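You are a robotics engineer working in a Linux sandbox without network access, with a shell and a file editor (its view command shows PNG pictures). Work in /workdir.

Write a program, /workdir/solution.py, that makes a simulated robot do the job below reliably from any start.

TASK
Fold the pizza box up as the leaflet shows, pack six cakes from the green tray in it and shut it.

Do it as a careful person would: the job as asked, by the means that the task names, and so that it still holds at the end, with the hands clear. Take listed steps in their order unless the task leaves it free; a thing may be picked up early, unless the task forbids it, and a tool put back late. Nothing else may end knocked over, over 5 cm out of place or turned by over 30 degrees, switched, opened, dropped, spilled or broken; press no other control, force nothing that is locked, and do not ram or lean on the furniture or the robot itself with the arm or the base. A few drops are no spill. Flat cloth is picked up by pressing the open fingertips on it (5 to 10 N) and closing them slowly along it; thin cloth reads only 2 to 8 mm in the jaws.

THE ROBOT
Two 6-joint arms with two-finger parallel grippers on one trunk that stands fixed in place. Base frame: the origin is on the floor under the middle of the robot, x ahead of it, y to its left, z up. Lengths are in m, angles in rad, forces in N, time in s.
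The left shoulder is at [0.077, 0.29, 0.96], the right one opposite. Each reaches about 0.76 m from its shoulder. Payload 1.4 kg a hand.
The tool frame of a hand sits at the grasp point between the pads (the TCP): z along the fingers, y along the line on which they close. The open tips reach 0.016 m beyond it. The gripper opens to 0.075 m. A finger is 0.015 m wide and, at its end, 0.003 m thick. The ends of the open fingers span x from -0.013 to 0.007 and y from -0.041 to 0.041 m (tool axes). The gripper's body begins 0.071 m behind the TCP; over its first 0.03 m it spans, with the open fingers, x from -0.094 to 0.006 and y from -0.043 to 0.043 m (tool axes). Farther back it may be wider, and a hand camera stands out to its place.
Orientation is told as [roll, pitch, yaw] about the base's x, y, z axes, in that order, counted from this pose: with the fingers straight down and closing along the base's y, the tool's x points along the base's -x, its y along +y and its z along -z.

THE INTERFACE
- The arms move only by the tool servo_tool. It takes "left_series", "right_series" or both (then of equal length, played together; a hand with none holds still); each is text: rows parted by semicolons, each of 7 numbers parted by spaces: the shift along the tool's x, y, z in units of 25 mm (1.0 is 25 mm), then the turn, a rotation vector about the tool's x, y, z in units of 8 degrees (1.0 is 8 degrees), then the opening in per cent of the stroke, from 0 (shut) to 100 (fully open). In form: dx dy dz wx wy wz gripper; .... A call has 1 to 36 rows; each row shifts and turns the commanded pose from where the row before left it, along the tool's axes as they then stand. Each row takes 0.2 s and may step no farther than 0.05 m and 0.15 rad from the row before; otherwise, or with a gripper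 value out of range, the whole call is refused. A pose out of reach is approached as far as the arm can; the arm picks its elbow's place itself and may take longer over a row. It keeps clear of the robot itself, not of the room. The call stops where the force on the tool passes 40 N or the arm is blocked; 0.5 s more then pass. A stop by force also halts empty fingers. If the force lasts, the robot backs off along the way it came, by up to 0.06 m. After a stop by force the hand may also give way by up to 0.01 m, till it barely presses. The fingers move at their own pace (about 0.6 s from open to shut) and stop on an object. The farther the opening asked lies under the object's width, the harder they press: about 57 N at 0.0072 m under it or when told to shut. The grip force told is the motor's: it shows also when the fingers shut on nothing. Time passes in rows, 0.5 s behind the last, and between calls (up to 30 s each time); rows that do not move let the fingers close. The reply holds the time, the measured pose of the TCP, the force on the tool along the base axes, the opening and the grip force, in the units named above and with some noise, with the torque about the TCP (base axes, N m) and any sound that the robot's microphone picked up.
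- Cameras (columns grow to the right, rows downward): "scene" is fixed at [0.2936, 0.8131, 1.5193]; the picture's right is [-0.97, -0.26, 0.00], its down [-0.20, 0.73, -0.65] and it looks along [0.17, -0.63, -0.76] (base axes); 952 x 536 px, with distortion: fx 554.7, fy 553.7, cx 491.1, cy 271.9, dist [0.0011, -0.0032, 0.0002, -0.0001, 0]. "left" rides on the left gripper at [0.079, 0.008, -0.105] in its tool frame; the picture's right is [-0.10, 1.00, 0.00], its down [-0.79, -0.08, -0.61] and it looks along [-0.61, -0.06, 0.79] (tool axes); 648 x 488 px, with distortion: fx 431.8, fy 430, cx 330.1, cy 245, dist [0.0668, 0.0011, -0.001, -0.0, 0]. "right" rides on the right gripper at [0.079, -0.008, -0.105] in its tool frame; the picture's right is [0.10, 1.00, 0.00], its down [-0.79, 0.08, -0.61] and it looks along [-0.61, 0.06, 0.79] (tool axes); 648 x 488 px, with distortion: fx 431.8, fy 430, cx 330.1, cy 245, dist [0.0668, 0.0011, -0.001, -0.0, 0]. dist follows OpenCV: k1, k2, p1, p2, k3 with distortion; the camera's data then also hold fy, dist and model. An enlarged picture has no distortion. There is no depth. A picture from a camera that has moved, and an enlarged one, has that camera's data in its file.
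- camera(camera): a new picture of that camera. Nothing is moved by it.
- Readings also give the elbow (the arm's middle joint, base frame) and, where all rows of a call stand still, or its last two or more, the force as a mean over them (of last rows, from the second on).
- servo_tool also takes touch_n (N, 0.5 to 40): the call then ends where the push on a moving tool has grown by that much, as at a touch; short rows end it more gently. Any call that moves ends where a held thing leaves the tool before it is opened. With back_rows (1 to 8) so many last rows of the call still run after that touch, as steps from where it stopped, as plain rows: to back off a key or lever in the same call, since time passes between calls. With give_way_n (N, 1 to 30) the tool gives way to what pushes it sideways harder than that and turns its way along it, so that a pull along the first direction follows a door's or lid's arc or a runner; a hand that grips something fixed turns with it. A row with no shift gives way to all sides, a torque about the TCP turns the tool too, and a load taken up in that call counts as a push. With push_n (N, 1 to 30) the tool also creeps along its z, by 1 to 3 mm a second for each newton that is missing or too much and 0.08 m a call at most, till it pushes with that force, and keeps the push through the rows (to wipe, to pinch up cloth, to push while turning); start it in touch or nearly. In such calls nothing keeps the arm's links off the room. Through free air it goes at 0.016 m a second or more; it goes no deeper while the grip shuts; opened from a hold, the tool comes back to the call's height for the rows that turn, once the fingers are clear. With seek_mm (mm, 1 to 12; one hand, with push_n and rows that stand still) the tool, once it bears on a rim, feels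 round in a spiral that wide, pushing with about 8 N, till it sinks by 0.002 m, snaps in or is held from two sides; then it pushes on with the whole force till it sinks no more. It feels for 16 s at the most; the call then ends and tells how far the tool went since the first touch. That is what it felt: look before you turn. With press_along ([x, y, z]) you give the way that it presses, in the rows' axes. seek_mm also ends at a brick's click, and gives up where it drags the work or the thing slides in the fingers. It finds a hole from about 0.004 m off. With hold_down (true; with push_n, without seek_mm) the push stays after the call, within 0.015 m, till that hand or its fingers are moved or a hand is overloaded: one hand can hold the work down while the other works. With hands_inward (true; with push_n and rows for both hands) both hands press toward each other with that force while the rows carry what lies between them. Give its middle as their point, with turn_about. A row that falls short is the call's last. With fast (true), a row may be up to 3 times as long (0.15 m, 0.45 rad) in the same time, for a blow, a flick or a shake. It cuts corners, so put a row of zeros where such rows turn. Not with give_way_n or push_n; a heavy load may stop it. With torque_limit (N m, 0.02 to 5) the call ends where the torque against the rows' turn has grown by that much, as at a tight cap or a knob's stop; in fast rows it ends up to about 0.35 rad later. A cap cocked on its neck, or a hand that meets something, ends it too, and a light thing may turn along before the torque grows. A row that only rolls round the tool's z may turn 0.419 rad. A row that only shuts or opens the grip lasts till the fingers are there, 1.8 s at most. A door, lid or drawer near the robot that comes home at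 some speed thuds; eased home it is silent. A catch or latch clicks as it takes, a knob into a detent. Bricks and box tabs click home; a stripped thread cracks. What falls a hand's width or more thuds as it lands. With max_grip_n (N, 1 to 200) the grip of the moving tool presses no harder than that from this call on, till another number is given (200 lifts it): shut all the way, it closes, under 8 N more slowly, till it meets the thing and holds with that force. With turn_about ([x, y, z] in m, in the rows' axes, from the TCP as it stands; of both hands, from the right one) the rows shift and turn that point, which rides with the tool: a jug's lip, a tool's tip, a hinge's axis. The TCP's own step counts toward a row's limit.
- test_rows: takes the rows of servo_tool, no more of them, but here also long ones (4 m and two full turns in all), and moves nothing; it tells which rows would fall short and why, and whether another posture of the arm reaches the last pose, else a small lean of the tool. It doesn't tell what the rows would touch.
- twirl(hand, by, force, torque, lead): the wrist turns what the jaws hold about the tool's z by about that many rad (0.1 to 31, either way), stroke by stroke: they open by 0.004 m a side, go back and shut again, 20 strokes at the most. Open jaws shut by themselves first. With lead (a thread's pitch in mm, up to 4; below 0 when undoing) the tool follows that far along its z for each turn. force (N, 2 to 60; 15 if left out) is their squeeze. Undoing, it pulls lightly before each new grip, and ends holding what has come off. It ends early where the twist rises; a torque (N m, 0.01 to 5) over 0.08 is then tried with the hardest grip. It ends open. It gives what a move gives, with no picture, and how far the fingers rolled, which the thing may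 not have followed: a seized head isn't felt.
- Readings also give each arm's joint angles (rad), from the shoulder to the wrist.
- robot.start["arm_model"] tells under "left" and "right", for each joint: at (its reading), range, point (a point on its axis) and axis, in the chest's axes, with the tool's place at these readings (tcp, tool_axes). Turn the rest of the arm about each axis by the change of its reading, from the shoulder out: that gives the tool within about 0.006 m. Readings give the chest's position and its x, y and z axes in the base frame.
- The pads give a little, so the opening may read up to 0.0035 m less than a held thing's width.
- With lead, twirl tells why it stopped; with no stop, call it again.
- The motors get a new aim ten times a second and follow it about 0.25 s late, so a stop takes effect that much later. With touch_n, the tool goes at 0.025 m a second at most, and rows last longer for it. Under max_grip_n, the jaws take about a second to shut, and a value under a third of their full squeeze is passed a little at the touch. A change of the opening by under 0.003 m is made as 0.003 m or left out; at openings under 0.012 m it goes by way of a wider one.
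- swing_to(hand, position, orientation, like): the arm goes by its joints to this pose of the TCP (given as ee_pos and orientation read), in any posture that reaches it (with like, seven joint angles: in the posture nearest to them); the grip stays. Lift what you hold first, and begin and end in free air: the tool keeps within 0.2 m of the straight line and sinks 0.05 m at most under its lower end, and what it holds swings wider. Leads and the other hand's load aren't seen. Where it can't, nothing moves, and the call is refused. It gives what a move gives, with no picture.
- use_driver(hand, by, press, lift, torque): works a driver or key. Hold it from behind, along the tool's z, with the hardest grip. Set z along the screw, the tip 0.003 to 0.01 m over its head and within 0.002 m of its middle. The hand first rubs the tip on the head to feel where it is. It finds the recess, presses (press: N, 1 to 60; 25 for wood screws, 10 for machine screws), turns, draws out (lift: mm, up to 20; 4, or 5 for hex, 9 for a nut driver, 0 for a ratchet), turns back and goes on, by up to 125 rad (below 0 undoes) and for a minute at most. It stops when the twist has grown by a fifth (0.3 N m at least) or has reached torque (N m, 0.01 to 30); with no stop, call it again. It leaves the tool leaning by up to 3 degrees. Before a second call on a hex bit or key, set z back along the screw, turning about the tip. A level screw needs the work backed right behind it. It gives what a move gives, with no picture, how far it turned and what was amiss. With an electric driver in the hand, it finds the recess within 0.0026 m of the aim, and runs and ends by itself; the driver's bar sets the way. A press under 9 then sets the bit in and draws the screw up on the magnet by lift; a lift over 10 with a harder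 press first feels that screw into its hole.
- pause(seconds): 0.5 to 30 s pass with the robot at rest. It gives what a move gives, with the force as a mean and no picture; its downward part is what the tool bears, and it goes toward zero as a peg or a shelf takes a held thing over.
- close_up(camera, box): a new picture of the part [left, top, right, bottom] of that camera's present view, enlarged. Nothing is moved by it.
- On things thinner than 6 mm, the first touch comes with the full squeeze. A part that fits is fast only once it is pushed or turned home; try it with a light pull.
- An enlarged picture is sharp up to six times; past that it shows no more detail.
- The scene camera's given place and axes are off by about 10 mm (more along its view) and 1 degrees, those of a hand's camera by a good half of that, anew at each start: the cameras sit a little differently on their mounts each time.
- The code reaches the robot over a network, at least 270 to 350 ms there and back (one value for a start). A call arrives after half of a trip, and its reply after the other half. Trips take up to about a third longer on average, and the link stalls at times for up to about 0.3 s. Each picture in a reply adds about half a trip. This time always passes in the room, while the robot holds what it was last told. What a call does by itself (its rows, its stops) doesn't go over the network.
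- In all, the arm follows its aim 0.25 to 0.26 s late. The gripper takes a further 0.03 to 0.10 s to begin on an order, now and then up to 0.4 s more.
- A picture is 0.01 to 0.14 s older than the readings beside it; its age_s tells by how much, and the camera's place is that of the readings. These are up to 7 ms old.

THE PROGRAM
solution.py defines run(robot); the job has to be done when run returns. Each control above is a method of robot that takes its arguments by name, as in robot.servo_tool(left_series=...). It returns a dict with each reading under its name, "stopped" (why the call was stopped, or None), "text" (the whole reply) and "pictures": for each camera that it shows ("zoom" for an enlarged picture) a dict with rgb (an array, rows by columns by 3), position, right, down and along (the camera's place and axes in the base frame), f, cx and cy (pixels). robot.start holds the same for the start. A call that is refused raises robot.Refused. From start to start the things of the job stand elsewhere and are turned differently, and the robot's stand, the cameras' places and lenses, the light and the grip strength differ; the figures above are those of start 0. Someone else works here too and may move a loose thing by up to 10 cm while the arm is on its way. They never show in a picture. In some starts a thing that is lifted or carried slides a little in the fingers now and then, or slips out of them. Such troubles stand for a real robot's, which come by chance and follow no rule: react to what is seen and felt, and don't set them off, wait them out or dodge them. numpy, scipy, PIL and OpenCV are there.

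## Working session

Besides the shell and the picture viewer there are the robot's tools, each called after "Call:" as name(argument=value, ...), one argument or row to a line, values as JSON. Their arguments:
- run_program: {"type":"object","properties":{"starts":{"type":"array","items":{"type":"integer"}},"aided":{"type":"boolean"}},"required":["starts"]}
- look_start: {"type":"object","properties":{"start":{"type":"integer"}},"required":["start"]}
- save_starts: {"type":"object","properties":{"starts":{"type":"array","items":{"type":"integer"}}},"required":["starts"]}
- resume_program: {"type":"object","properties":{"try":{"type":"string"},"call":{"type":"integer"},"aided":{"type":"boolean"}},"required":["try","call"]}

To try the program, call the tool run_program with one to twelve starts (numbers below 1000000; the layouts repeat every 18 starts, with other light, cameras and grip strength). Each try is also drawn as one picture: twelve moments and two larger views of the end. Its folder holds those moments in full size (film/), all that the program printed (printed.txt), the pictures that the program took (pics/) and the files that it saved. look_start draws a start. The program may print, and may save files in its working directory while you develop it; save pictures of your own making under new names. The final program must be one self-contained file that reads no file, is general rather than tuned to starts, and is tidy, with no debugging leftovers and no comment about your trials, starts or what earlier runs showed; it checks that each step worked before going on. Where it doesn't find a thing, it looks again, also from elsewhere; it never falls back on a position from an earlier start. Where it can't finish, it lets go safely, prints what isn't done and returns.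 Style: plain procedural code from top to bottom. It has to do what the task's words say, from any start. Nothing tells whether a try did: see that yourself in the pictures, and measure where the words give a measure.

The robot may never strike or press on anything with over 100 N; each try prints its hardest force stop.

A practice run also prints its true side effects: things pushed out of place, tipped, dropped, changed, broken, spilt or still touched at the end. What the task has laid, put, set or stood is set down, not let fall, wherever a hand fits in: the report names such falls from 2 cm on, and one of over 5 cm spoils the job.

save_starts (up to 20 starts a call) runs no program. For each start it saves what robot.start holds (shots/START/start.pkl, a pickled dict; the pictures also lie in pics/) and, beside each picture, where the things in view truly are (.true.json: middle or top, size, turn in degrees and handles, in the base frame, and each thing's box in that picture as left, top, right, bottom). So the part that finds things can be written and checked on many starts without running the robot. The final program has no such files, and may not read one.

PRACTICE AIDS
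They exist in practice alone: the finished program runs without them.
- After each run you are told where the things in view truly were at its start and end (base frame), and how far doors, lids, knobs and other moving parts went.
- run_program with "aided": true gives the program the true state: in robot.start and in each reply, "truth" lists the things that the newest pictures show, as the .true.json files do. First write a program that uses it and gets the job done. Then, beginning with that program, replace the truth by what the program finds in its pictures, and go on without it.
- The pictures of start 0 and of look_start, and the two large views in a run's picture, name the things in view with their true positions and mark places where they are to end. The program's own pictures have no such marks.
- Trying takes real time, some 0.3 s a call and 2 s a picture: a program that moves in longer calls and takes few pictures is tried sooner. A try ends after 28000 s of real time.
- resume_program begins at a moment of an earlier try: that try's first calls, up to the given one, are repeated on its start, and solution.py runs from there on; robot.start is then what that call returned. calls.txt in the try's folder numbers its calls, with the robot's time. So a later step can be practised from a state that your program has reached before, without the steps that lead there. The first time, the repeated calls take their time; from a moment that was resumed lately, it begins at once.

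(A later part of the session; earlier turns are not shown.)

Call:
run_program(
  starts=[1,9,14,0,3,17,15,8],
  aided=true,
)

```text
start 1: the program ran to its end; ended at 1276 s after 430 calls; force stops 1, the hardest at 40 N; side effects: none; picture: runs/078_start1/film.png
truly, at the start (base frame, m): pizza box middle [0.507, 0.235, 0.741], turned 19.0 degrees; cake middle [0.546, -0.131, 0.758], turned -91.0 degrees; pizza box inside top [0.506, 0.236, 0.743], turned 19.0 degrees; cake middle [0.623, -0.212, 0.758], turned -91.0 degrees; cake middle [0.467, -0.21, 0.758], turned -91.0 degrees; cake middle [0.624, -0.132, 0.758], turned -91.0 degrees; cake middle [0.468, -0.13, 0.758], turned -91.0 degrees; cake middle [0.545, -0.211, 0.758], turned -91.0 degrees; pizza box left side middle [0.387, 0.192, 0.741], turned to 0.0 degrees (shut 90.0, open 0.0); pizza box left front ear middle [0.423, 0.091, 0.741], turned to -0.0 degrees (shut 90.0, open 0.0); pizza box left back ear middle [0.351, 0.293, 0.741], turned to 0.0 degrees (shut 90.0, open 0.0); green tray middle [0.545, -0.171, 0.747], turned -91.0 degrees; pizza box front wall middle [0.542, 0.133, 0.741], turned to -0.0 degrees (shut 90.0, open 0.0); pizza box wall top middle [0.552, 0.106, 0.741], turned to -0.0 degrees (shut 90.0, open 0.0); pizza box back wall middle [0.471, 0.336, 0.741], turned to -0.0 degrees (shut 90.0, open 0.0); pizza box left lid wing middle [0.326, 0.396, 0.741], turned to 0.0 degrees (shut 90.0, open 0.0)
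truly, at the end (base frame, m): pizza box middle [0.411, 0.24, 0.741], turned -11.0 degrees; cake middle [0.546, -0.131, 0.758], turned -91.0 degrees; pizza box inside top [0.412, 0.242, 0.743], turned -11.0 degrees; cake middle [0.623, -0.212, 0.758], turned -91.0 degrees; cake middle [0.467, -0.21, 0.758], turned -91.0 degrees; cake middle [0.624, -0.132, 0.758], turned -91.0 degrees; cake middle [0.468, -0.13, 0.758], turned -91.0 degrees; cake middle [0.545, -0.211, 0.758], turned -91.0 degrees; pizza box left lid wing middle [0.337, 0.471, 0.742], turned to 0.7 degrees (shut 90.0, open 0.0); pizza box left back ear middle [0.326, 0.364, 0.767], turned to -12.9 degrees (shut 90.0, open 0.0); pizza box lid middle [0.451, 0.445, 0.741], turned to 0.0 degrees (shut 90.0, open 0.0); pizza box left side middle [0.312, 0.259, 0.767], turned to 91.5 degrees (shut 90.0, open 0.0); pizza box lid flap middle [0.469, 0.541, 0.742], turned to 0.1 degrees (shut 90.0, open 0.0); pizza box back wall middle [0.432, 0.345, 0.741], turned to 0.0 degrees (shut 90.0, open 0.0); pizza box left front ear middle [0.326, 0.176, 0.766], turned to 88.5 degrees (shut 90.0, open 0.0); pizza box right lid wing middle [0.566, 0.427, 0.742], turned to 0.8 degrees (shut 90.0, open 0.0)
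truly, parts that move: pizza box left side turns from 90 (shut) to 0 (open) degrees: 0 at the start, -0.1 to 159.8 on the way, 91.5 at the end; pizza box left front ear turns from 90 (shut) to 0 (open) degrees: -0 at the start, -75 to 138.9 on the way, 88.5 at the end; pizza box left back ear turns from 90 (shut) to 0 (open) degrees: 0 at the start, -75 to 0.1 on the way, -12.9 at the end; pizza box front wall turns from 90 (shut) to 0 (open) degrees: -0 at the start, -6.4 to 90.7 on the way, 52.1 at the end; pizza box wall top turns from 90 (shut) to 0 (open) degrees: -0 at the start, -0.6 to 98.4 on the way, 57.2 at the end; pizza box back wall turns from 90 (shut) to 0 (open) degrees: -0 at the start, -1.8 to 8.3 on the way, 0 at the end; pizza box left lid wing turns from 90 (shut) to 0 (open) degrees: 0 at the start, 0 to 1 on the way, 0.7 at the end; pizza box inner wall turns from 90 (shut) to 0 (open) degrees: -0 at the start, -0.5 to 70.1 on the way, 36.8 at the end
raise the front wall and roll it over ['AGAIN folding the far front ear', 'TROUBLE stopped in row 5 (left hand): the force on the tool ', 'AGAIN rolling over the front wall', 'AGAIN rolling over the front wall', 'AGAIN rolling over the front wall', 'TROUBLE final rolling over the front wall'] 6

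start 9: the program ran to its end; ended at 1276 s after 424 calls; force stops 0; side effects: none; picture: runs/078_start9/film.png
truly, at the start (base frame, m): pizza box middle [0.457, 0.042, 0.741], turned -20.0 degrees; cake middle [0.406, -0.223, 0.758], turned -116.0 degrees; pizza box inside top [0.458, 0.044, 0.743], turned -20.0 degrees; cake middle [0.547, -0.29, 0.758], turned -116.0 degrees; cake middle [0.442, -0.329, 0.758], turned -116.0 degrees; cake middle [0.513, -0.363, 0.758], turned -116.0 degrees; cake middle [0.477, -0.257, 0.758], turned -116.0 degrees; cake middle [0.372, -0.295, 0.758], turned -116.0 degrees; pizza box left front ear middle [0.3, -0.014, 0.741], turned to -0.0 degrees (shut 90.0, open 0.0); pizza box left side middle [0.338, 0.086, 0.741], turned to 0.0 degrees (shut 90.0, open 0.0); pizza box front wall middle [0.42, -0.059, 0.741], turned to -0.0 degrees (shut 90.0, open 0.0); pizza box wall top middle [0.409, -0.086, 0.741], turned to -0.0 degrees (shut 90.0, open 0.0); pizza box inner wall middle [0.4, -0.112, 0.741], turned to -0.0 degrees (shut 90.0, open 0.0); pizza box left back ear middle [0.375, 0.186, 0.741], turned to 0.0 degrees (shut 90.0, open 0.0); green tray middle [0.459, -0.293, 0.747], turned -116.0 degrees; pizza box back wall middle [0.494, 0.143, 0.741], turned to -0.0 degrees (shut 90.0, open 0.0)
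truly, at the end (base frame, m): pizza box middle [0.405, 0.247, 0.741], turned -12.0 degrees; cake middle [0.406, -0.223, 0.758], turned -116.0 degrees; pizza box inside top [0.405, 0.249, 0.743], turned -12.0 degrees; cake middle [0.547, -0.29, 0.758], turned -116.0 degrees; cake middle [0.442, -0.329, 0.758], turned -116.0 degrees; cake middle [0.513, -0.363, 0.758], turned -116.0 degrees; cake middle [0.477, -0.257, 0.758], turned -116.0 degrees; cake middle [0.372, -0.295, 0.758], turned -116.0 degrees; pizza box left back ear middle [0.321, 0.375, 0.766], turned to -10.1 degrees (shut 90.0, open 0.0); green tray middle [0.459, -0.293, 0.747], turned -116.0 degrees; pizza box left side middle [0.303, 0.27, 0.767], turned to 83.6 degrees (shut 90.0, open 0.0); pizza box lid middle [0.45, 0.452, 0.741], turned to -0.0 degrees (shut 90.0, open 0.0); pizza box lid flap middle [0.471, 0.547, 0.742], turned to 0.2 degrees (shut 90.0, open 0.0); pizza box back wall middle [0.428, 0.352, 0.741], turned to 0.0 degrees (shut 90.0, open 0.0); pizza box left front ear middle [0.314, 0.184, 0.77], turned to 83.0 degrees (shut 90.0, open 0.0); pizza box right lid wing middle [0.564, 0.43, 0.742], turned to 1.0 degrees (shut 90.0, open 0.0)
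truly, parts that move: pizza box left front ear turns from 90 (shut) to 0 (open) degrees: -0 at the start, -75.3 to 139.6 on the way, 83 at the end; pizza box left side turns from 90 (shut) to 0 (open) degrees: 0 at the start, 0 to 159.9 on the way, 83.6 at the end; pizza box front wall turns from 90 (shut) to 0 (open) degrees: -0 at the start, -4.1 to 91.2 on the way, 27.9 at the end; pizza box wall top turns from 90 (shut) to 0 (open) degrees: -0 at the start, -0.5 to 106.7 on the way, 60.1 at the end; pizza box inner wall turns from 90 (shut) to 0 (open) degrees: -0 at the start, -0.2 to 13.1 on the way, 1.5 at the end; pizza box left back ear turns from 90 (shut) to 0 (open) degrees: 0 at the start, -42.9 to 0 on the way, -10.1 at the end; pizza box back wall turns from 90 (shut) to 0 (open) degrees: -0 at the start, -1.7 to 8.5 on the way, 0 at the end; pizza box right side turns from 90 (shut) to 0 (open) degrees: 0 at the start, 0 to 159 on the way, 89.5 at the end
raise the front wall and roll it over ['AGAIN folding the far front ear', 'TROUBLE the inner wall did not go down', 'AGAIN rolling over the front wall', 'TROUBLE the inner wall did not go down', 'AGAIN rolling over the front wall', 'TROUBLE the box is not where it was', 'AGAIN rolling over the front wall', 'TROUBLE the inner wall did not go down'] 9

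start 14: the program ran to its end; ended at 429 s after 159 calls; force stops 0; side effects: none; picture: runs/078_start14/film.png
truly, at the start (base frame, m): pizza box middle [0.398, 0.276, 0.741], turned -9.0 degrees; cake middle [0.426, -0.203, 0.758], turned 89.0 degrees; pizza box inside top [0.398, 0.277, 0.743], turned -9.0 degrees; cake middle [0.504, -0.205, 0.758], turned 89.0 degrees; cake middle [0.428, -0.123, 0.758], turned 89.0 degrees; cake middle [0.35, -0.121, 0.758], turned 89.0 degrees; cake middle [0.348, -0.201, 0.758], turned 89.0 degrees; cake middle [0.506, -0.125, 0.758], turned 89.0 degrees; pizza box inner wall middle [0.371, 0.113, 0.741], turned to -0.0 degrees (shut 90.0, open 0.0); pizza box wall top middle [0.376, 0.141, 0.741], turned to -0.0 degrees (shut 90.0, open 0.0); green tray middle [0.427, -0.163, 0.747], turned 89.0 degrees; pizza box front wall middle [0.381, 0.17, 0.741], turned to -0.0 degrees (shut 90.0, open 0.0); pizza box left front ear middle [0.255, 0.19, 0.741], turned to -0.0 degrees (shut 90.0, open 0.0); pizza box right front ear middle [0.506, 0.149, 0.741], turned to -0.0 degrees (shut 90.0, open 0.0); pizza box left side middle [0.273, 0.296, 0.741], turned to 0.0 degrees (shut 90.0, open 0.0); pizza box right side middle [0.524, 0.255, 0.741], turned to 0.0 degrees (shut 90.0, open 0.0)
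truly, at the end (base frame, m): pizza box middle [0.371, 0.226, 0.741], turned -8.0 degrees; cake middle [0.426, -0.203, 0.758], turned 89.0 degrees; pizza box inside top [0.371, 0.228, 0.743], turned -8.0 degrees; cake middle [0.504, -0.205, 0.758], turned 89.0 degrees; cake middle [0.428, -0.123, 0.758], turned 89.0 degrees; cake middle [0.35, -0.121, 0.758], turned 89.0 degrees; cake middle [0.348, -0.201, 0.758], turned 89.0 degrees; cake middle [0.506, -0.125, 0.758], turned 89.0 degrees; pizza box left lid wing middle [0.284, 0.452, 0.742], turned to 1.3 degrees (shut 90.0, open 0.0); pizza box left back ear middle [0.26, 0.349, 0.745], turned to 0.0 degrees (shut 90.0, open 0.0); pizza box lid middle [0.399, 0.434, 0.741], turned to -0.0 degrees (shut 90.0, open 0.0); pizza box lid flap middle [0.412, 0.53, 0.742], turned to 0.1 degrees (shut 90.0, open 0.0); pizza box back wall middle [0.386, 0.332, 0.741], turned to 0.0 degrees (shut 90.0, open 0.0); pizza box left side middle [0.245, 0.243, 0.745], turned to 8.6 degrees (shut 90.0, open 0.0); green tray middle [0.427, -0.163, 0.747], turned 89.0 degrees; pizza box right lid wing middle [0.515, 0.421, 0.742], turned to 0.2 degrees (shut 90.0, open 0.0)
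truly, parts that move: pizza box inner wall turns from 90 (shut) to 0 (open) degrees: -0 at the start, -0 to -0 on the way, 0 at the end; pizza box wall top turns from 90 (shut) to 0 (open) degrees: -0 at the start, -0 to 0.3 on the way, 0.3 at the end; pizza box front wall turns from 90 (shut) to 0 (open) degrees: -0 at the start, -0.1 to 3.3 on the way, 0 at the end; pizza box left front ear turns from 90 (shut) to 0 (open) degrees: -0 at the start, -0 to 0.5 on the way, 0.5 at the end; pizza box right front ear turns from 90 (shut) to 0 (open) degrees: -0 at the start, -0 to 0.2 on the way, 0.2 at the end; pizza box left side turns from 90 (shut) to 0 (open) degrees: 0 at the start, 0 to 31.1 on the way, 8.6 at the end; pizza box right side turns from 90 (shut) to 0 (open) degrees: 0 at the start, 0 to 5 on the way, 0 at the end; pizza box left back ear turns from 90 (shut) to 0 (open) degrees: 0 at the start, 0 to 0 on the way, 0 at the end
fold up the sides ['TROUBLE stopped in row 3 (right hand): the arm was blocked (', 'AGAIN folding the far side', 'TROUBLE stopped in row 3 (right hand): the arm was blocked (', 'AGAIN folding the far side', 'TROUBLE stopped in row 3 (right hand): the arm was blocked (', 'AGAIN folding the far side', 'TROUBLE stopped in row 3 (right hand): the arm was blocked (', 'TROUBLE final folding the far side'] 8

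start 0: the program ran to its end; ended at 2053 s after 679 calls; force stops 0; side effects: none; picture: runs/078_start0/film.png
truly, at the start (base frame, m): pizza box middle [0.414, 0.237, 0.741], turned -29.0 degrees; cake middle [0.389, -0.087, 0.758], turned 24.0 degrees; pizza box inside top [0.415, 0.238, 0.743], turned -29.0 degrees; cake middle [0.421, -0.158, 0.758], turned 24.0 degrees; cake middle [0.526, -0.197, 0.758], turned 24.0 degrees; cake middle [0.462, -0.054, 0.758], turned 24.0 degrees; cake middle [0.494, -0.125, 0.758], turned 24.0 degrees; cake middle [0.453, -0.229, 0.758], turned 24.0 degrees; pizza box wall top middle [0.347, 0.118, 0.741], turned to -0.0 degrees (shut 90.0, open 0.0); pizza box front wall middle [0.362, 0.143, 0.741], turned to -0.0 degrees (shut 90.0, open 0.0); pizza box inner wall middle [0.334, 0.093, 0.741], turned to -0.0 degrees (shut 90.0, open 0.0); pizza box left front ear middle [0.25, 0.205, 0.741], turned to -0.0 degrees (shut 90.0, open 0.0); pizza box left side middle [0.303, 0.299, 0.741], turned to 0.0 degrees (shut 90.0, open 0.0); pizza box right front ear middle [0.472, 0.081, 0.741], turned to -0.0 degrees (shut 90.0, open 0.0); pizza box right side middle [0.525, 0.175, 0.741], turned to 0.0 degrees (shut 90.0, open 0.0); pizza box back wall middle [0.466, 0.33, 0.741], turned to -0.0 degrees (shut 90.0, open 0.0)
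truly, at the end (base frame, m): green tray middle [0.458, -0.147, 0.747], turned 23.0 degrees; pizza box left back ear middle [0.351, 0.182, 0.767], turned to 89.5 degrees (shut 90.0, open 0.0); pizza box back wall middle [0.423, 0.193, 0.767], turned to 87.7 degrees (shut 90.0, open 0.0)
truly, parts that move: pizza box wall top turns from 90 (shut) to 0 (open) degrees: -0 at the start, -0.6 to 98.3 on the way, 87.7 at the end; pizza box front wall turns from 90 (shut) to 0 (open) degrees: -0 at the start, -5.4 to 90.6 on the way, 89.4 at the end; pizza box inner wall turns from 90 (shut) to 0 (open) degrees: -0 at the start, -0.4 to 104.2 on the way, 91.5 at the end; pizza box left front ear turns from 90 (shut) to 0 (open) degrees: -0 at the start, -75.1 to 140.5 on the way, 89.6 at the end; pizza box left side turns from 90 (shut) to 0 (open) degrees: 0 at the start, -0.1 to 159.8 on the way, 90.6 at the end; pizza box right front ear turns from 90 (shut) to 0 (open) degrees: -0 at the start, -68.2 to 132.9 on the way, 89.6 at the end; pizza box right side turns from 90 (shut) to 0 (open) degrees: 0 at the start, 0 to 157.7 on the way, 89.6 at the end; pizza box back wall turns from 90 (shut) to 0 (open) degrees: -0 at the start, -1.8 to 90.5 on the way, 87.7 at the end
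DONE ['AGAIN rolling over the front wall', 'TROUBLE the wall is not in the fingers', 'AGAIN folding the lid flap', 'TROUBLE the box was lost from sight', 'AGAIN folding the lid flap'] 5

start 3: the program ran to its end; ended at 1187 s after 419 calls; force stops 0; side effects: none; picture: runs/078_start3/film.png
truly, at the start (base frame, m): pizza box middle [0.435, 0.186, 0.741], turned 6.0 degrees; cake middle [0.452, -0.251, 0.758], turned -1.0 degrees; pizza box inside top [0.435, 0.188, 0.743], turned 6.0 degrees; cake middle [0.454, -0.173, 0.758], turned -1.0 degrees; cake middle [0.376, -0.093, 0.758], turned -1.0 degrees; cake middle [0.374, -0.171, 0.758], turned -1.0 degrees; cake middle [0.372, -0.249, 0.758], turned -1.0 degrees; cake middle [0.456, -0.095, 0.758], turned -1.0 degrees; green tray middle [0.414, -0.172, 0.747], turned -1.0 degrees; pizza box left front ear middle [0.32, 0.066, 0.741], turned to -0.0 degrees (shut 90.0, open 0.0); pizza box left side middle [0.308, 0.173, 0.741], turned to 0.0 degrees (shut 90.0, open 0.0); pizza box front wall middle [0.446, 0.08, 0.741], turned to -0.0 degrees (shut 90.0, open 0.0); pizza box wall top middle [0.449, 0.051, 0.741], turned to -0.0 degrees (shut 90.0, open 0.0); pizza box left back ear middle [0.297, 0.279, 0.741], turned to 0.0 degrees (shut 90.0, open 0.0); pizza box inner wall middle [0.452, 0.023, 0.741], turned to -0.0 degrees (shut 90.0, open 0.0); pizza box back wall middle [0.424, 0.293, 0.741], turned to -0.0 degrees (shut 90.0, open 0.0)
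truly, at the end (base frame, m): pizza box middle [0.403, 0.251, 0.741], turned -9.0 degrees; cake middle [0.452, -0.251, 0.758], turned -1.0 degrees; pizza box inside top [0.403, 0.253, 0.743], turned -9.0 degrees; cake middle [0.454, -0.173, 0.758], turned -1.0 degrees; cake middle [0.376, -0.093, 0.758], turned -1.0 degrees; cake middle [0.374, -0.171, 0.758], turned -1.0 degrees; cake middle [0.372, -0.249, 0.758], turned -1.0 degrees; cake middle [0.456, -0.095, 0.758], turned -1.0 degrees; pizza box left lid wing middle [0.319, 0.479, 0.742], turned to 0.9 degrees (shut 90.0, open 0.0); pizza box left back ear middle [0.315, 0.372, 0.767], turned to -9.2 degrees (shut 90.0, open 0.0); pizza box lid middle [0.434, 0.458, 0.742], turned to -0.0 degrees (shut 90.0, open 0.0); pizza box lid flap middle [0.449, 0.555, 0.742], turned to 0.1 degrees (shut 90.0, open 0.0); pizza box left side middle [0.303, 0.266, 0.767], turned to 91.9 degrees (shut 90.0, open 0.0); pizza box back wall middle [0.419, 0.357, 0.742], turned to 0.0 degrees (shut 90.0, open 0.0); green tray middle [0.414, -0.172, 0.747], turned -1.0 degrees; pizza box left front ear middle [0.321, 0.184, 0.766], turned to 88.4 degrees (shut 90.0, open 0.0)
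truly, parts that move: pizza box left front ear turns from 90 (shut) to 0 (open) degrees: -0 at the start, -75.3 to 139.6 on the way, 88.4 at the end; pizza box left side turns from 90 (shut) to 0 (open) degrees: 0 at the start, 0 to 159.9 on the way, 91.9 at the end; pizza box front wall turns from 90 (shut) to 0 (open) degrees: -0 at the start, -3.5 to 90.9 on the way, 44.2 at the end; pizza box wall top turns from 90 (shut) to 0 (open) degrees: -0 at the start, -0.3 to 96.7 on the way, 54.5 at the end; pizza box left back ear turns from 90 (shut) to 0 (open) degrees: 0 at the start, -42.9 to 2.3 on the way, -9.2 at the end; pizza box inner wall turns from 90 (shut) to 0 (open) degrees: -0 at the start, -0.1 to 15.9 on the way, 3.7 at the end; pizza box back wall turns from 90 (shut) to 0 (open) degrees: -0 at the start, -1.7 to 8.5 on the way, 0 at the end; pizza box right side turns from 90 (shut) to 0 (open) degrees: 0 at the start, 0 to 158.6 on the way, 90.3 at the end
raise the front wall and roll it over ['AGAIN folding the far front ear', 'TROUBLE the inner wall did not go down', 'AGAIN rolling over the front wall', 'TROUBLE the inner wall did not go down', 'AGAIN rolling over the front wall', 'TROUBLE the inner wall did not go down', 'AGAIN rolling over the front wall', 'TROUBLE the inner wall did not go down'] 10

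start 17: the program ran to its end; ended at 1557 s after 524 calls; force stops 0; side effects: none; picture: runs/078_start17/film.png
truly, at the start (base frame, m): pizza box middle [0.348, 0.176, 0.741], turned -9.0 degrees; cake middle [0.471, -0.21, 0.758], turned 103.0 degrees; pizza box inside top [0.348, 0.177, 0.743], turned -9.0 degrees; cake middle [0.453, -0.132, 0.758], turned 103.0 degrees; cake middle [0.318, -0.245, 0.758], turned 103.0 degrees; cake middle [0.394, -0.228, 0.758], turned 103.0 degrees; cake middle [0.301, -0.167, 0.758], turned 103.0 degrees; cake middle [0.377, -0.15, 0.758], turned 103.0 degrees; pizza box wall top middle [0.327, 0.041, 0.741], turned to -0.0 degrees (shut 90.0, open 0.0); pizza box inner wall middle [0.323, 0.013, 0.741], turned to -0.0 degrees (shut 90.0, open 0.0); pizza box front wall middle [0.332, 0.07, 0.741], turned to -0.0 degrees (shut 90.0, open 0.0); pizza box left front ear middle [0.206, 0.089, 0.741], turned to -0.0 degrees (shut 90.0, open 0.0); pizza box left side middle [0.222, 0.195, 0.741], turned to 0.0 degrees (shut 90.0, open 0.0); pizza box right front ear middle [0.457, 0.05, 0.741], turned to -0.0 degrees (shut 90.0, open 0.0); green tray middle [0.386, -0.189, 0.747], turned 103.0 degrees; pizza box right side middle [0.474, 0.156, 0.741], turned to 0.0 degrees (shut 90.0, open 0.0)
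truly, at the end (base frame, m): pizza box middle [0.355, 0.291, 0.741], turned 37.0 degrees; cake middle [0.471, -0.21, 0.758], turned 103.0 degrees; pizza box inside top [0.354, 0.293, 0.743], turned 37.0 degrees; cake middle [0.453, -0.132, 0.758], turned 103.0 degrees; cake middle [0.318, -0.245, 0.758], turned 103.0 degrees; cake middle [0.394, -0.228, 0.758], turned 103.0 degrees; cake middle [0.301, -0.167, 0.758], turned 103.0 degrees; cake middle [0.377, -0.15, 0.758], turned 103.0 degrees; pizza box lid middle [0.229, 0.458, 0.742], turned to -0.0 degrees (shut 90.0, open 0.0); pizza box lid flap middle [0.17, 0.536, 0.742], turned to 0.3 degrees (shut 90.0, open 0.0); pizza box right lid wing middle [0.32, 0.531, 0.742], turned to 0.7 degrees (shut 90.0, open 0.0); pizza box right back ear middle [0.383, 0.445, 0.765], turned to -14.6 degrees (shut 90.0, open 0.0); pizza box back wall middle [0.291, 0.377, 0.742], turned to 0.0 degrees (shut 90.0, open 0.0); pizza box left lid wing middle [0.134, 0.39, 0.742], turned to 0.8 degrees (shut 90.0, open 0.0); pizza box left back ear middle [0.204, 0.31, 0.766], turned to -11.3 degrees (shut 90.0, open 0.0); green tray middle [0.386, -0.189, 0.747], turned 103.0 degrees
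truly, parts that move: pizza box wall top turns from 90 (shut) to 0 (open) degrees: -0 at the start, -0.6 to 135.4 on the way, 77.8 at the end; pizza box inner wall turns from 90 (shut) to 0 (open) degrees: -0 at the start, -5.4 to 13.4 on the way, 1.4 at the end; pizza box front wall turns from 90 (shut) to 0 (open) degrees: -0 at the start, -3.3 to 90.8 on the way, 11.1 at the end; pizza box left front ear turns from 90 (shut) to 0 (open) degrees: -0 at the start, -75.4 to 140 on the way, 64 at the end; pizza box left side turns from 90 (shut) to 0 (open) degrees: 0 at the start, 0 to 159.9 on the way, 84.6 at the end; pizza box right front ear turns from 90 (shut) to 0 (open) degrees: -0 at the start, -72.9 to 133.1 on the way, 63.5 at the end; pizza box right side turns from 90 (shut) to 0 (open) degrees: 0 at the start, 0 to 159.1 on the way, 77.1 at the end; pizza box back wall turns from 90 (shut) to 0 (open) degrees: -0 at the start, -1.7 to 8.4 on the way, 0 at the end
raise the front wall and roll it over ['AGAIN folding the far front ear', 'AGAIN folding the front wall', 'TROUBLE the inner wall did not go down', 'AGAIN rolling over the front wall', 'TROUBLE the inner wall did not go down', 'AGAIN rolling over the front wall', 'AGAIN rolling over the front wall', 'TROUBLE final rolling over the front wall'] 8

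start 15: the program ran to its end; ended at 1357 s after 446 calls; force stops 0; side effects: none; picture: runs/078_start15/film.png
truly, at the start (base frame, m): pizza box middle [0.48, 0.308, 0.741], turned 8.0 degrees; cake middle [0.551, -0.14, 0.758], turned -9.0 degrees; pizza box inside top [0.48, 0.31, 0.743], turned 8.0 degrees; cake middle [0.564, -0.063, 0.758], turned -9.0 degrees; cake middle [0.472, -0.128, 0.758], turned -9.0 degrees; cake middle [0.497, 0.027, 0.758], turned -9.0 degrees; cake middle [0.485, -0.05, 0.758], turned -9.0 degrees; pizza box left side middle [0.354, 0.29, 0.741], turned to 0.0 degrees (shut 90.0, open 0.0); pizza box left front ear middle [0.37, 0.183, 0.741], turned to -0.0 degrees (shut 90.0, open 0.0); pizza box left back ear middle [0.339, 0.395, 0.741], turned to 0.0 degrees (shut 90.0, open 0.0); pizza box front wall middle [0.496, 0.202, 0.741], turned to -0.0 degrees (shut 90.0, open 0.0); pizza box wall top middle [0.5, 0.174, 0.741], turned to -0.0 degrees (shut 90.0, open 0.0); pizza box inner wall middle [0.504, 0.146, 0.741], turned to -0.0 degrees (shut 90.0, open 0.0); pizza box back wall middle [0.464, 0.414, 0.741], turned to -0.0 degrees (shut 90.0, open 0.0); pizza box left lid wing middle [0.333, 0.501, 0.741], turned to 0.0 degrees (shut 90.0, open 0.0); pizza box right side middle [0.606, 0.327, 0.741], turned to 0.0 degrees (shut 90.0, open 0.0)
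truly, at the end (base frame, m): pizza box middle [0.42, 0.312, 0.741], turned 15.0 degrees; cake middle [0.551, -0.14, 0.758], turned -9.0 degrees; pizza box inside top [0.42, 0.313, 0.743], turned 15.0 degrees; cake middle [0.564, -0.063, 0.758], turned -9.0 degrees; cake middle [0.472, -0.128, 0.758], turned -9.0 degrees; cake middle [0.576, 0.014, 0.758], turned -9.0 degrees; cake middle [0.497, 0.027, 0.758], turned -9.0 degrees; cake middle [0.485, -0.05, 0.758], turned -9.0 degrees; pizza box left lid wing middle [0.253, 0.487, 0.742], turned to 0.0 degrees (shut 90.0, open 0.0); pizza box left back ear middle [0.284, 0.386, 0.764], turned to -6.8 degrees (shut 90.0, open 0.0); pizza box lid middle [0.367, 0.514, 0.741], turned to -0.0 degrees (shut 90.0, open 0.0); pizza box lid flap middle [0.341, 0.608, 0.742], turned to 0.4 degrees (shut 90.0, open 0.0); pizza box back wall middle [0.393, 0.415, 0.741], turned to 0.0 degrees (shut 90.0, open 0.0); pizza box left side middle [0.314, 0.283, 0.766], turned to 70.2 degrees (shut 90.0, open 0.0); pizza box right lid wing middle [0.478, 0.547, 0.742], turned to 0.8 degrees (shut 90.0, open 0.0); pizza box right back ear middle [0.505, 0.443, 0.765], turned to -18.0 degrees (shut 90.0, open 0.0)
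truly, parts that move: pizza box left side turns from 90 (shut) to 0 (open) degrees: 0 at the start, 0 to 146.2 on the way, 70.2 at the end; pizza box left front ear turns from 90 (shut) to 0 (open) degrees: -0 at the start, -27.9 to 139.3 on the way, 39.9 at the end; pizza box left back ear turns from 90 (shut) to 0 (open) degrees: 0 at the start, -27.9 to 0 on the way, -6.8 at the end; pizza box front wall turns from 90 (shut) to 0 (open) degrees: -0 at the start, -5.3 to 92.2 on the way, 13.2 at the end; pizza box wall top turns from 90 (shut) to 0 (open) degrees: -0 at the start, -0.1 to 56.6 on the way, 26.4 at the end; pizza box inner wall turns from 90 (shut) to 0 (open) degrees: -0 at the start, -3.5 to 14 on the way, 1.9 at the end; pizza box back wall turns from 90 (shut) to 0 (open) degrees: -0 at the start, -2.6 to 1.1 on the way, 0 at the end; pizza box left lid wing turns from 90 (shut) to 0 (open) degrees: 0 at the start, 0 to 0.1 on the way, 0 at the end
raise the front wall and roll it over ['AGAIN rolling over the front wall', 'AGAIN rolling over the front wall', 'AGAIN rolling over the front wall', 'TROUBLE final rolling over the front wall'] 4

start 8: the program ran to its end; ended at 2082 s after 670 calls; force stops 0; side effects: none; picture: runs/078_start8/film.png
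truly, at the start (base frame, m): pizza box middle [0.434, 0.252, 0.741], turned 27.0 degrees; cake middle [0.398, -0.003, 0.758], turned 121.0 degrees; pizza box inside top [0.434, 0.253, 0.743], turned 27.0 degrees; cake middle [0.264, -0.083, 0.758], turned 121.0 degrees; cake middle [0.372, -0.112, 0.758], turned 121.0 degrees; cake middle [0.439, -0.072, 0.758], turned 121.0 degrees; cake middle [0.331, -0.043, 0.758], turned 121.0 degrees; cake middle [0.305, -0.152, 0.758], turned 121.0 degrees; pizza box left side middle [0.321, 0.195, 0.741], turned to 0.0 degrees (shut 90.0, open 0.0); green tray middle [0.351, -0.077, 0.747], turned 121.0 degrees; pizza box left front ear middle [0.369, 0.099, 0.741], turned to -0.0 degrees (shut 90.0, open 0.0); pizza box left back ear middle [0.273, 0.291, 0.741], turned to 0.0 degrees (shut 90.0, open 0.0); pizza box front wall middle [0.482, 0.156, 0.741], turned to -0.0 degrees (shut 90.0, open 0.0); pizza box wall top middle [0.495, 0.13, 0.741], turned to -0.0 degrees (shut 90.0, open 0.0); pizza box back wall middle [0.386, 0.348, 0.741], turned to -0.0 degrees (shut 90.0, open 0.0); pizza box inner wall middle [0.508, 0.105, 0.741], turned to -0.0 degrees (shut 90.0, open 0.0)
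truly, at the end (base frame, m): pizza box back wall middle [0.408, 0.254, 0.767], turned to 87.7 degrees (shut 90.0, open 0.0); pizza box left lid wing middle [0.318, 0.168, 0.769], turned to 92.2 degrees (shut 90.0, open 0.0); green tray middle [0.346, -0.079, 0.747], turned 123.0 degrees; pizza box left side middle [0.313, 0.163, 0.767], turned to 90.6 degrees (shut 90.0, open 0.0); pizza box lid middle [0.414, 0.178, 0.789], turned to 94.8 degrees (shut 90.0, open 0.0)
truly, parts that move: pizza box left side turns from 90 (shut) to 0 (open) degrees: 0 at the start, 0 to 159.2 on the way, 90.6 at the end; pizza box left front ear turns from 90 (shut) to 0 (open) degrees: -0 at the start, -69.6 to 139.7 on the way, 89.6 at the end; pizza box left back ear turns from 90 (shut) to 0 (open) degrees: 0 at the start, -73.1 to 156.3 on the way, 89.5 at the end; pizza box front wall turns from 90 (shut) to 0 (open) degrees: -0 at the start, -4.2 to 90.7 on the way, 89.5 at the end; pizza box wall top turns from 90 (shut) to 0 (open) degrees: -0 at the start, -0.9 to 97.9 on the way, 85 at the end; pizza box back wall turns from 90 (shut) to 0 (open) degrees: -0 at the start, -2.3 to 90.5 on the way, 87.7 at the end; pizza box inner wall turns from 90 (shut) to 0 (open) degrees: -0 at the start, -0 to 108.1 on the way, 94.2 at the end; pizza box right side turns from 90 (shut) to 0 (open) degrees: 0 at the start, 0 to 157 on the way, 89.7 at the end
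DONE ['AGAIN folding the far front ear', 'TROUBLE the wall is not in the fingers', 'AGAIN folding the near wing', 'AGAIN folding the far wing'] 4
```

```bash
cd /workdir; for k in 9 3 1 17 15 0 8; do echo "######## $k"; awk '/=== rolling over the front wall try 0/{f=1} /=== (rolling over the front wall try 1|bring|folding the near back)/{if(f)exit} f' runs/078_start$k/dbg.txt | grep -v "^locate\|^  look\|^dragged\|^AGAIN\|^===\|^slipped clicks 0 t=[0-9]* *$" | sed 's/ t=[0-9]*//; s/ | \[.*//' | cut -c1-130 | tr '\n' ';' | sed 's/;roll /; /g'; echo; done
```

```text
######## 9
plan 0.35 right [-0.03, -1.0, 48.0] room20/214 m0.10 | hold [ 0 40] lean15 m0.43 apart54 card18 F-18; 30 [41 90] F[-1 -1] FW=75 NFE=88 FS=86 NS=88; 30 [ 4 97] F[6 0] IW=8 WT=9 NFE=90 FW=90; 30 [-13  89] F[9 2] IW=13 WT=25; 30 [-28  74] F[7 3] WT=50; 30 [-38  53] F[4 4] WT=80 FS=88 FFE=94; 30 [10 89] F[-4 -1] IW=4 WT=50 NFE=88 FW=69 NS=89; 30 [-22  73] F[5 2] IW=5 WT=65 FW=83; 37 [-32  52] F[7 6] WT=88 IW=9 NFE=90 FW=90 FFE=90; 54 [-36  53] F[1 9] WT=86 NS=92; 57 [-37  52] F[ 1 12] ; 43 [-35  52] F[11 16] IW=7; 31 [-30  53] F[ 5 16] WT=84 NFE=107 FFE=106; 28 [-28  54] F[ 5 15] NFE=109 FFE=108;TROUBLE the inner wall did not go down;  seen [428. 235.  -9.] err [-1.7 -3.7  0.5] FW 53/52 WT 45/50 FBE -30/-40 NBE -12/-10;
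######## 3
plan 0.37 right [-0.03, -1.0, 48.0] room21/117 m0.16 | hold [ 0 40] lean15 m0.81 apart62 card19 F-18; 30 [39 92] F[0 0] WT=3 NFE=88 FW=75 NS=88 FS=83; 30 [ 2 96] F[5 0] IW=8 WT=9 NFE=90 FW=90; 30 [-14  89] F[4 2] IW=13 WT=24; 30 [-29  73] F[6 4] WT=50; 30 [-39  53] F[6 4] WT=79 NFE=92 FS=88; 30 [11 88] F[-3 -1] IW=3 WT=47 NFE=88 FW=69; 30 [-22  73] F[5 2] IW=5 WT=63 FW=83; 37 [-33  51] F[4 5] WT=85 IW=9 NFE=90 FW=90 NS=89; 55 [-37  50] F[-3  8] WT=87 NS=91 FS=89; 55 [-38  49] F[-1  9] ; 43 [-36  50] F[ 4 14] IW=7; 31 [-28  49] F[ 4 16] box 431,224,-9/0 NFE=101; 28 [-26  50] F[ 4 14] WT=86;TROUBLE the inner wall did not go down;  >> right hand out of reach, approached as far as the arm can: row 15 (row 15: the arm can't take that pose from this posture; sh;  seen [431. 221.  -8.] err [ 1.4 -4.8 -0.3] FW 55/52 IW 8/2 FS 84/89 FFE 80/87 FBE -31/-38 NBE -9/-9;
######## 1
plan 0.38 right [-0.03, 1.0, 48.0] room41/172 m0.19 | hold [ 0 40] lean30 m0.71 apart72 card15 F-18; 30 [37 94] F[ 3 -1] box 442,221,-3/0 NFE=87 FW=71 NS=86 FS=86; 30 [ -2 100] F[6 1] IW=4 WT=4 NFE=90 FW=90; 30 [-17  97] F[7 1] IW=13 WT=15; 30 [-34  85] F[6 4] WT=39 NFE=92; 30 [-39  58] F[4 5] NFE=96 WT=77 NS=88 FS=88; 30 [13 88] F[-3 -1] IW=2 WT=43 NFE=87 FW=66; 30 [-22  77] F[3 1] IW=5 WT=58 NFE=89 FW=84; 37 [-29  58] F[6 5] WT=80 NFE=91 IW=8 FW=90; 56 [-38  39] F[-3  4] WT=98 IW=21 NS=90 FS=90 FFE=90; 55 [-35  30] F[-5  4] IW=36; 43 [-34  21] F[1 5] IW=44; 27 [-26  17] F[0 5] IW=57; 26 [-25  16] F[-2  4] IW=59;  >> stopped in row 4 (right hand): the held thing left the tool; the commanded pose is now the measured one;open NFE=90 IW=67 FW=88 WT=89;plan 0.22 right [-0.05, 48.0] room38/215 m0.47 | hold [ 55 -79] lean20 m0.41 apart49 card22 F-19;pressed box 440,220,-3/0 IW=59 WT=97;shut 16 clicks 0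 IW=64;slipped clicks 0 WT=95 IW=66;shut 26 clicks 0 box 439,219,-3/0 ;slipped clicks 0 box 438,218,-2/0 WT=93 IW=69;  >> stopped in row 5 (left hand): the force on the tool passed its limit at 40 N (the readings are from after the stop); the comm;TROUBLE stopped in row 5 (left hand): the force on the tool passed its limit at 40 N (the readings are from after the stop); the c;  seen [404. 210.  -6.] err [ 3.7 -3.8  0.9] FW 53/52 WT 51/57 FBE -25/-26 NBE -12/-13;
######## 17
plan 0.34 right [-0.03, -1.0, 48.0] room18/153 m0.07 | hold [ 0 40] lean15 m0.79 apart55 card19 F-18; 30 [41 91] F[4 0] box 433,229,-10/0 WT=3 NFE=88 FW=73 NS=88; 30 [ 2 98] F[6 0] IW=6 WT=7 NFE=90 FW=90; 30 [-15  91] F[6 1] IW=13 WT=21; 30 [-31  76] F[6 2] WT=45; 30 [-36  56] F[-1  4] WT=75 FS=87; 30 [11 88] F[-4 -2] IW=3 WT=47 NFE=88 FW=68; 30 [-21  75] F[6 3] IW=5 WT=62 FW=81; 37 [-31  54] F[1 4] box 432,229,-10/0 WT=81 NFE=90 IW=9 FW=90 FS=89; 55 [-36  50] F[-4  6] WT=86 NS=91; 55 [-36  48] F[ 3 10] box 433,229,-10/0 ; 42 [-34  48] F[ 7 14] IW=7; 30 [-29  49] F[ 2 14] NFE=95; 28 [-27  50] F[ 2 12] NFE=99;TROUBLE the inner wall did not go down;  >> right hand out of reach, approached as far as the arm can: row 11 (row 11: the arm can't take that pose from this posture; sh;  seen [449. 281. -16.] err [-1.7 -0.5 -0.6] FW 53/52 FFE 79/87 FBE -45/-14 NBE -11/-10;
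######## 15
SHIFT 0.25 [414. 299.   9.] [414. 299.  14.];plan 0.68 left [0.0] room123/98 m0.42 | hold [-40 -40] lean40 m0.32 apart167 card4 F-9;  seen [413. 298.  10.] err [-3.6 -1.6 -0. ] FS 88/82 NS 91/85 NBE -14/-6;plan 0.28 right [-0.03, 1.0, 48.0] room18/78 m0.02 | hold [-50  40] lean30 m0.81 apart72 card15 F-18; 30 [39 93] F[3 1] box 414,298,10/0 NBE=-6 FW=69 NFE=86 FFE=85; 30 [ -1 100] F[5 0] IW=4 WT=4 NFE=90 FW=90 FFE=90; 30 [-18  96] F[6 3] IW=11 WT=14 NS=83 NFE=99 FW=91 FFE=96; 30 [-33  86] F[6 3] IW=13 WT=32 NFE=104 FFE=99; 30 [-36  86] F[ 4 11] IW=12 WT=48 NFE=102; 30 [14 82] F[-3  0] IW=1 WT=22 NFE=84 FW=51 FFE=80; 30 [-16  56] F[4 0] ; 37 [-25  33] F[3 2] FW=27; 55 [-3 -6] F[-6  2] FW=12 NS=77; 55 [-7  2] F[-4  4] FW=7; 43 [-6  0] F[6 6] FW=4; 27 [-6  0] F[0 6] FW=-0 WT=20; 27 [-6  1] F[2 4] ;open FW=13;plan 0.23 right [-0.03, 48.0] room41/204 m0.24 | hold [ 55 -79] lean20 m0.40 apart34 card22 F-22;pressed ;shut 16 clicks 0 NFE=88;slipped clicks 0 box 413,297,10/0 NFE=83 FW=9;shut 26 clicks 0 box 412,296,11/0 NFE=87 FW=12;slipped clicks 0 NFE=83 FW=9;shut 12 clicks 0 FW=4;slipped clicks 0 FW=8;shut 40 clicks 0 NFE=86 FW=13 NS=78;slipped clicks 0 box 412,296,12/0 NFE=83 FW=11;  seen [410. 295.  11.] err [-4.8 -3.  -1.2] FW 22/13 WT 4/20 FS 90/82 NS 90/78 FFE 90/79 NFE 90/83 FBE -21/-19 NBE -5/-6;
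######## 0
plan 0.37 right [-0.03, 1.0, 48.0] room26/93 m0.16 | hold [-50  40] lean30 m0.93 apart67 card15 F-18; 29 [39 91] F[5 0] NS=88 NBE=-7 FW=70 NFE=88 FFE=86; 29 [ 0 99] F[6 1] IW=4 WT=4 NFE=90 FW=90 FFE=90; 29 [-16  95] F[8 3] IW=13 WT=15 FFE=91; 29 [-32  83] F[6 4] WT=38 FFE=94; 29 [-38  57] F[-1  4] WT=76 FFE=97; 29 [11 87] F[-4 -1] IW=3 WT=45 NFE=88 FW=67 FFE=87; 29 [-23  77] F[4 2] IW=5 WT=60 FW=82 FFE=89; 37 [-30  55] F[5 5] WT=81 NFE=90 IW=8 FW=90; 55 [-37  37] F[-7  4] WT=98 IW=20 NS=90; 55 [-35  23] F[-4  4] IW=38; 44 [-32  15] F[2 4] IW=47; 28 [-24  12] F[-1  4] IW=58; 26 [-23  12] F[-1  5] IW=60;open ;plan 0.23 right [-0.03, 48.0] room36/172 m0.41 | hold [ 55 -79] lean22 m0.35 apart45 card20 F-21;pressed box 426,237,0/0 IW=62 WT=97 FS=90;shut 16 clicks 0 ;slipped clicks 0 box 425,235,1/0 IW=67 FW=89 WT=94;shut 26 clicks 0 ;slipped clicks 0 box 424,235,1/0 IW=74 WT=89;shut 12 clicks 0 box 424,234,1/0 ;slipped clicks 0 IW=82 WT=83;shut 40 clicks 0 box 424,234,2/0 IW=96 WT=74;  seen [409. 247.   2.] err [ 1.9 -1.6  1. ] FW 52/52 FS 90/82 FBE -38/-37 NBE -7/-7;
######## 8
plan 0.26 right [-0.03, 1.0, 48.0] room39/83 m0.00 | hold [-50  40] lean30 m0.93 apart64 card15 F-18; 30 [36 94] F[4 0] box 420,282,6/0 NFE=87 FW=72 FFE=87; 30 [ -2 100] F[6 0] IW=4 WT=5 NFE=90 FW=90 FFE=90; 30 [-17  95] F[8 2] IW=13 WT=16; 30 [-33  83] F[7 4] WT=41 NFE=92 FFE=93; 30 [-25  61] F[4 6] NFE=95 WT=69 IW=11 FFE=96; 30 [12 84] F[-3 -1] IW=3 WT=39 NFE=87 FW=70 FFE=87; 30 [-22  77] F[5 1] IW=4 WT=49 NFE=90 FW=89 FFE=90; 37 [-25  60] F[0 5] WT=72 NFE=93 IW=10 FW=91 FFE=93 FS=88; 55 [-35  36] F[-2  5] NFE=90 WT=98 IW=22 NS=90 FFE=90 FS=90; 55 [-31  13] F[-6  2] IW=51; 43 [-29   5] F[2 3] IW=57;  >> stopped in row 4 (right hand): the held thing left the tool; the commanded pose is now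 the measured one; 27 [-24   6] F[3 0] box 421,283,6/0 IW=64 FW=89 WT=96; 27 [-24   6] F[-2  2] ;  >> stopped in row 6 (right hand): the held thing left the tool; the commanded pose is now the measured one;open box 420,282,5/0 IW=71 WT=91;plan 0.23 right [-0.05, 48.0] room31/66 m0.24 | hold [ 80 -79] lean20 m0.41 apart54 card20 F-20;pressed box 416,280,4/0 ;shut 16 clicks 0 box 415,279,5/0 ;slipped clicks 0 IW=82 WT=84;shut 26 clicks 0 box 414,278,6/0 ;slipped clicks 0 box 415,278,5/0 IW=96 WT=75;shut 12 clicks 0 box 414,277,6/0 ;slipped clicks 0 IW=102 WT=72;shut 40 clicks 0 IW=108 NS=88;  >> heard: click, click;slipped clicks 2 FW=90 IW=89 WT=90;set IW=86 WT=94;  seen [414. 277.   7.] err [3.1 0.6 0.8] FW 86/90 WT 89/94 FBE -45/-35 NBE -42/-41;
```

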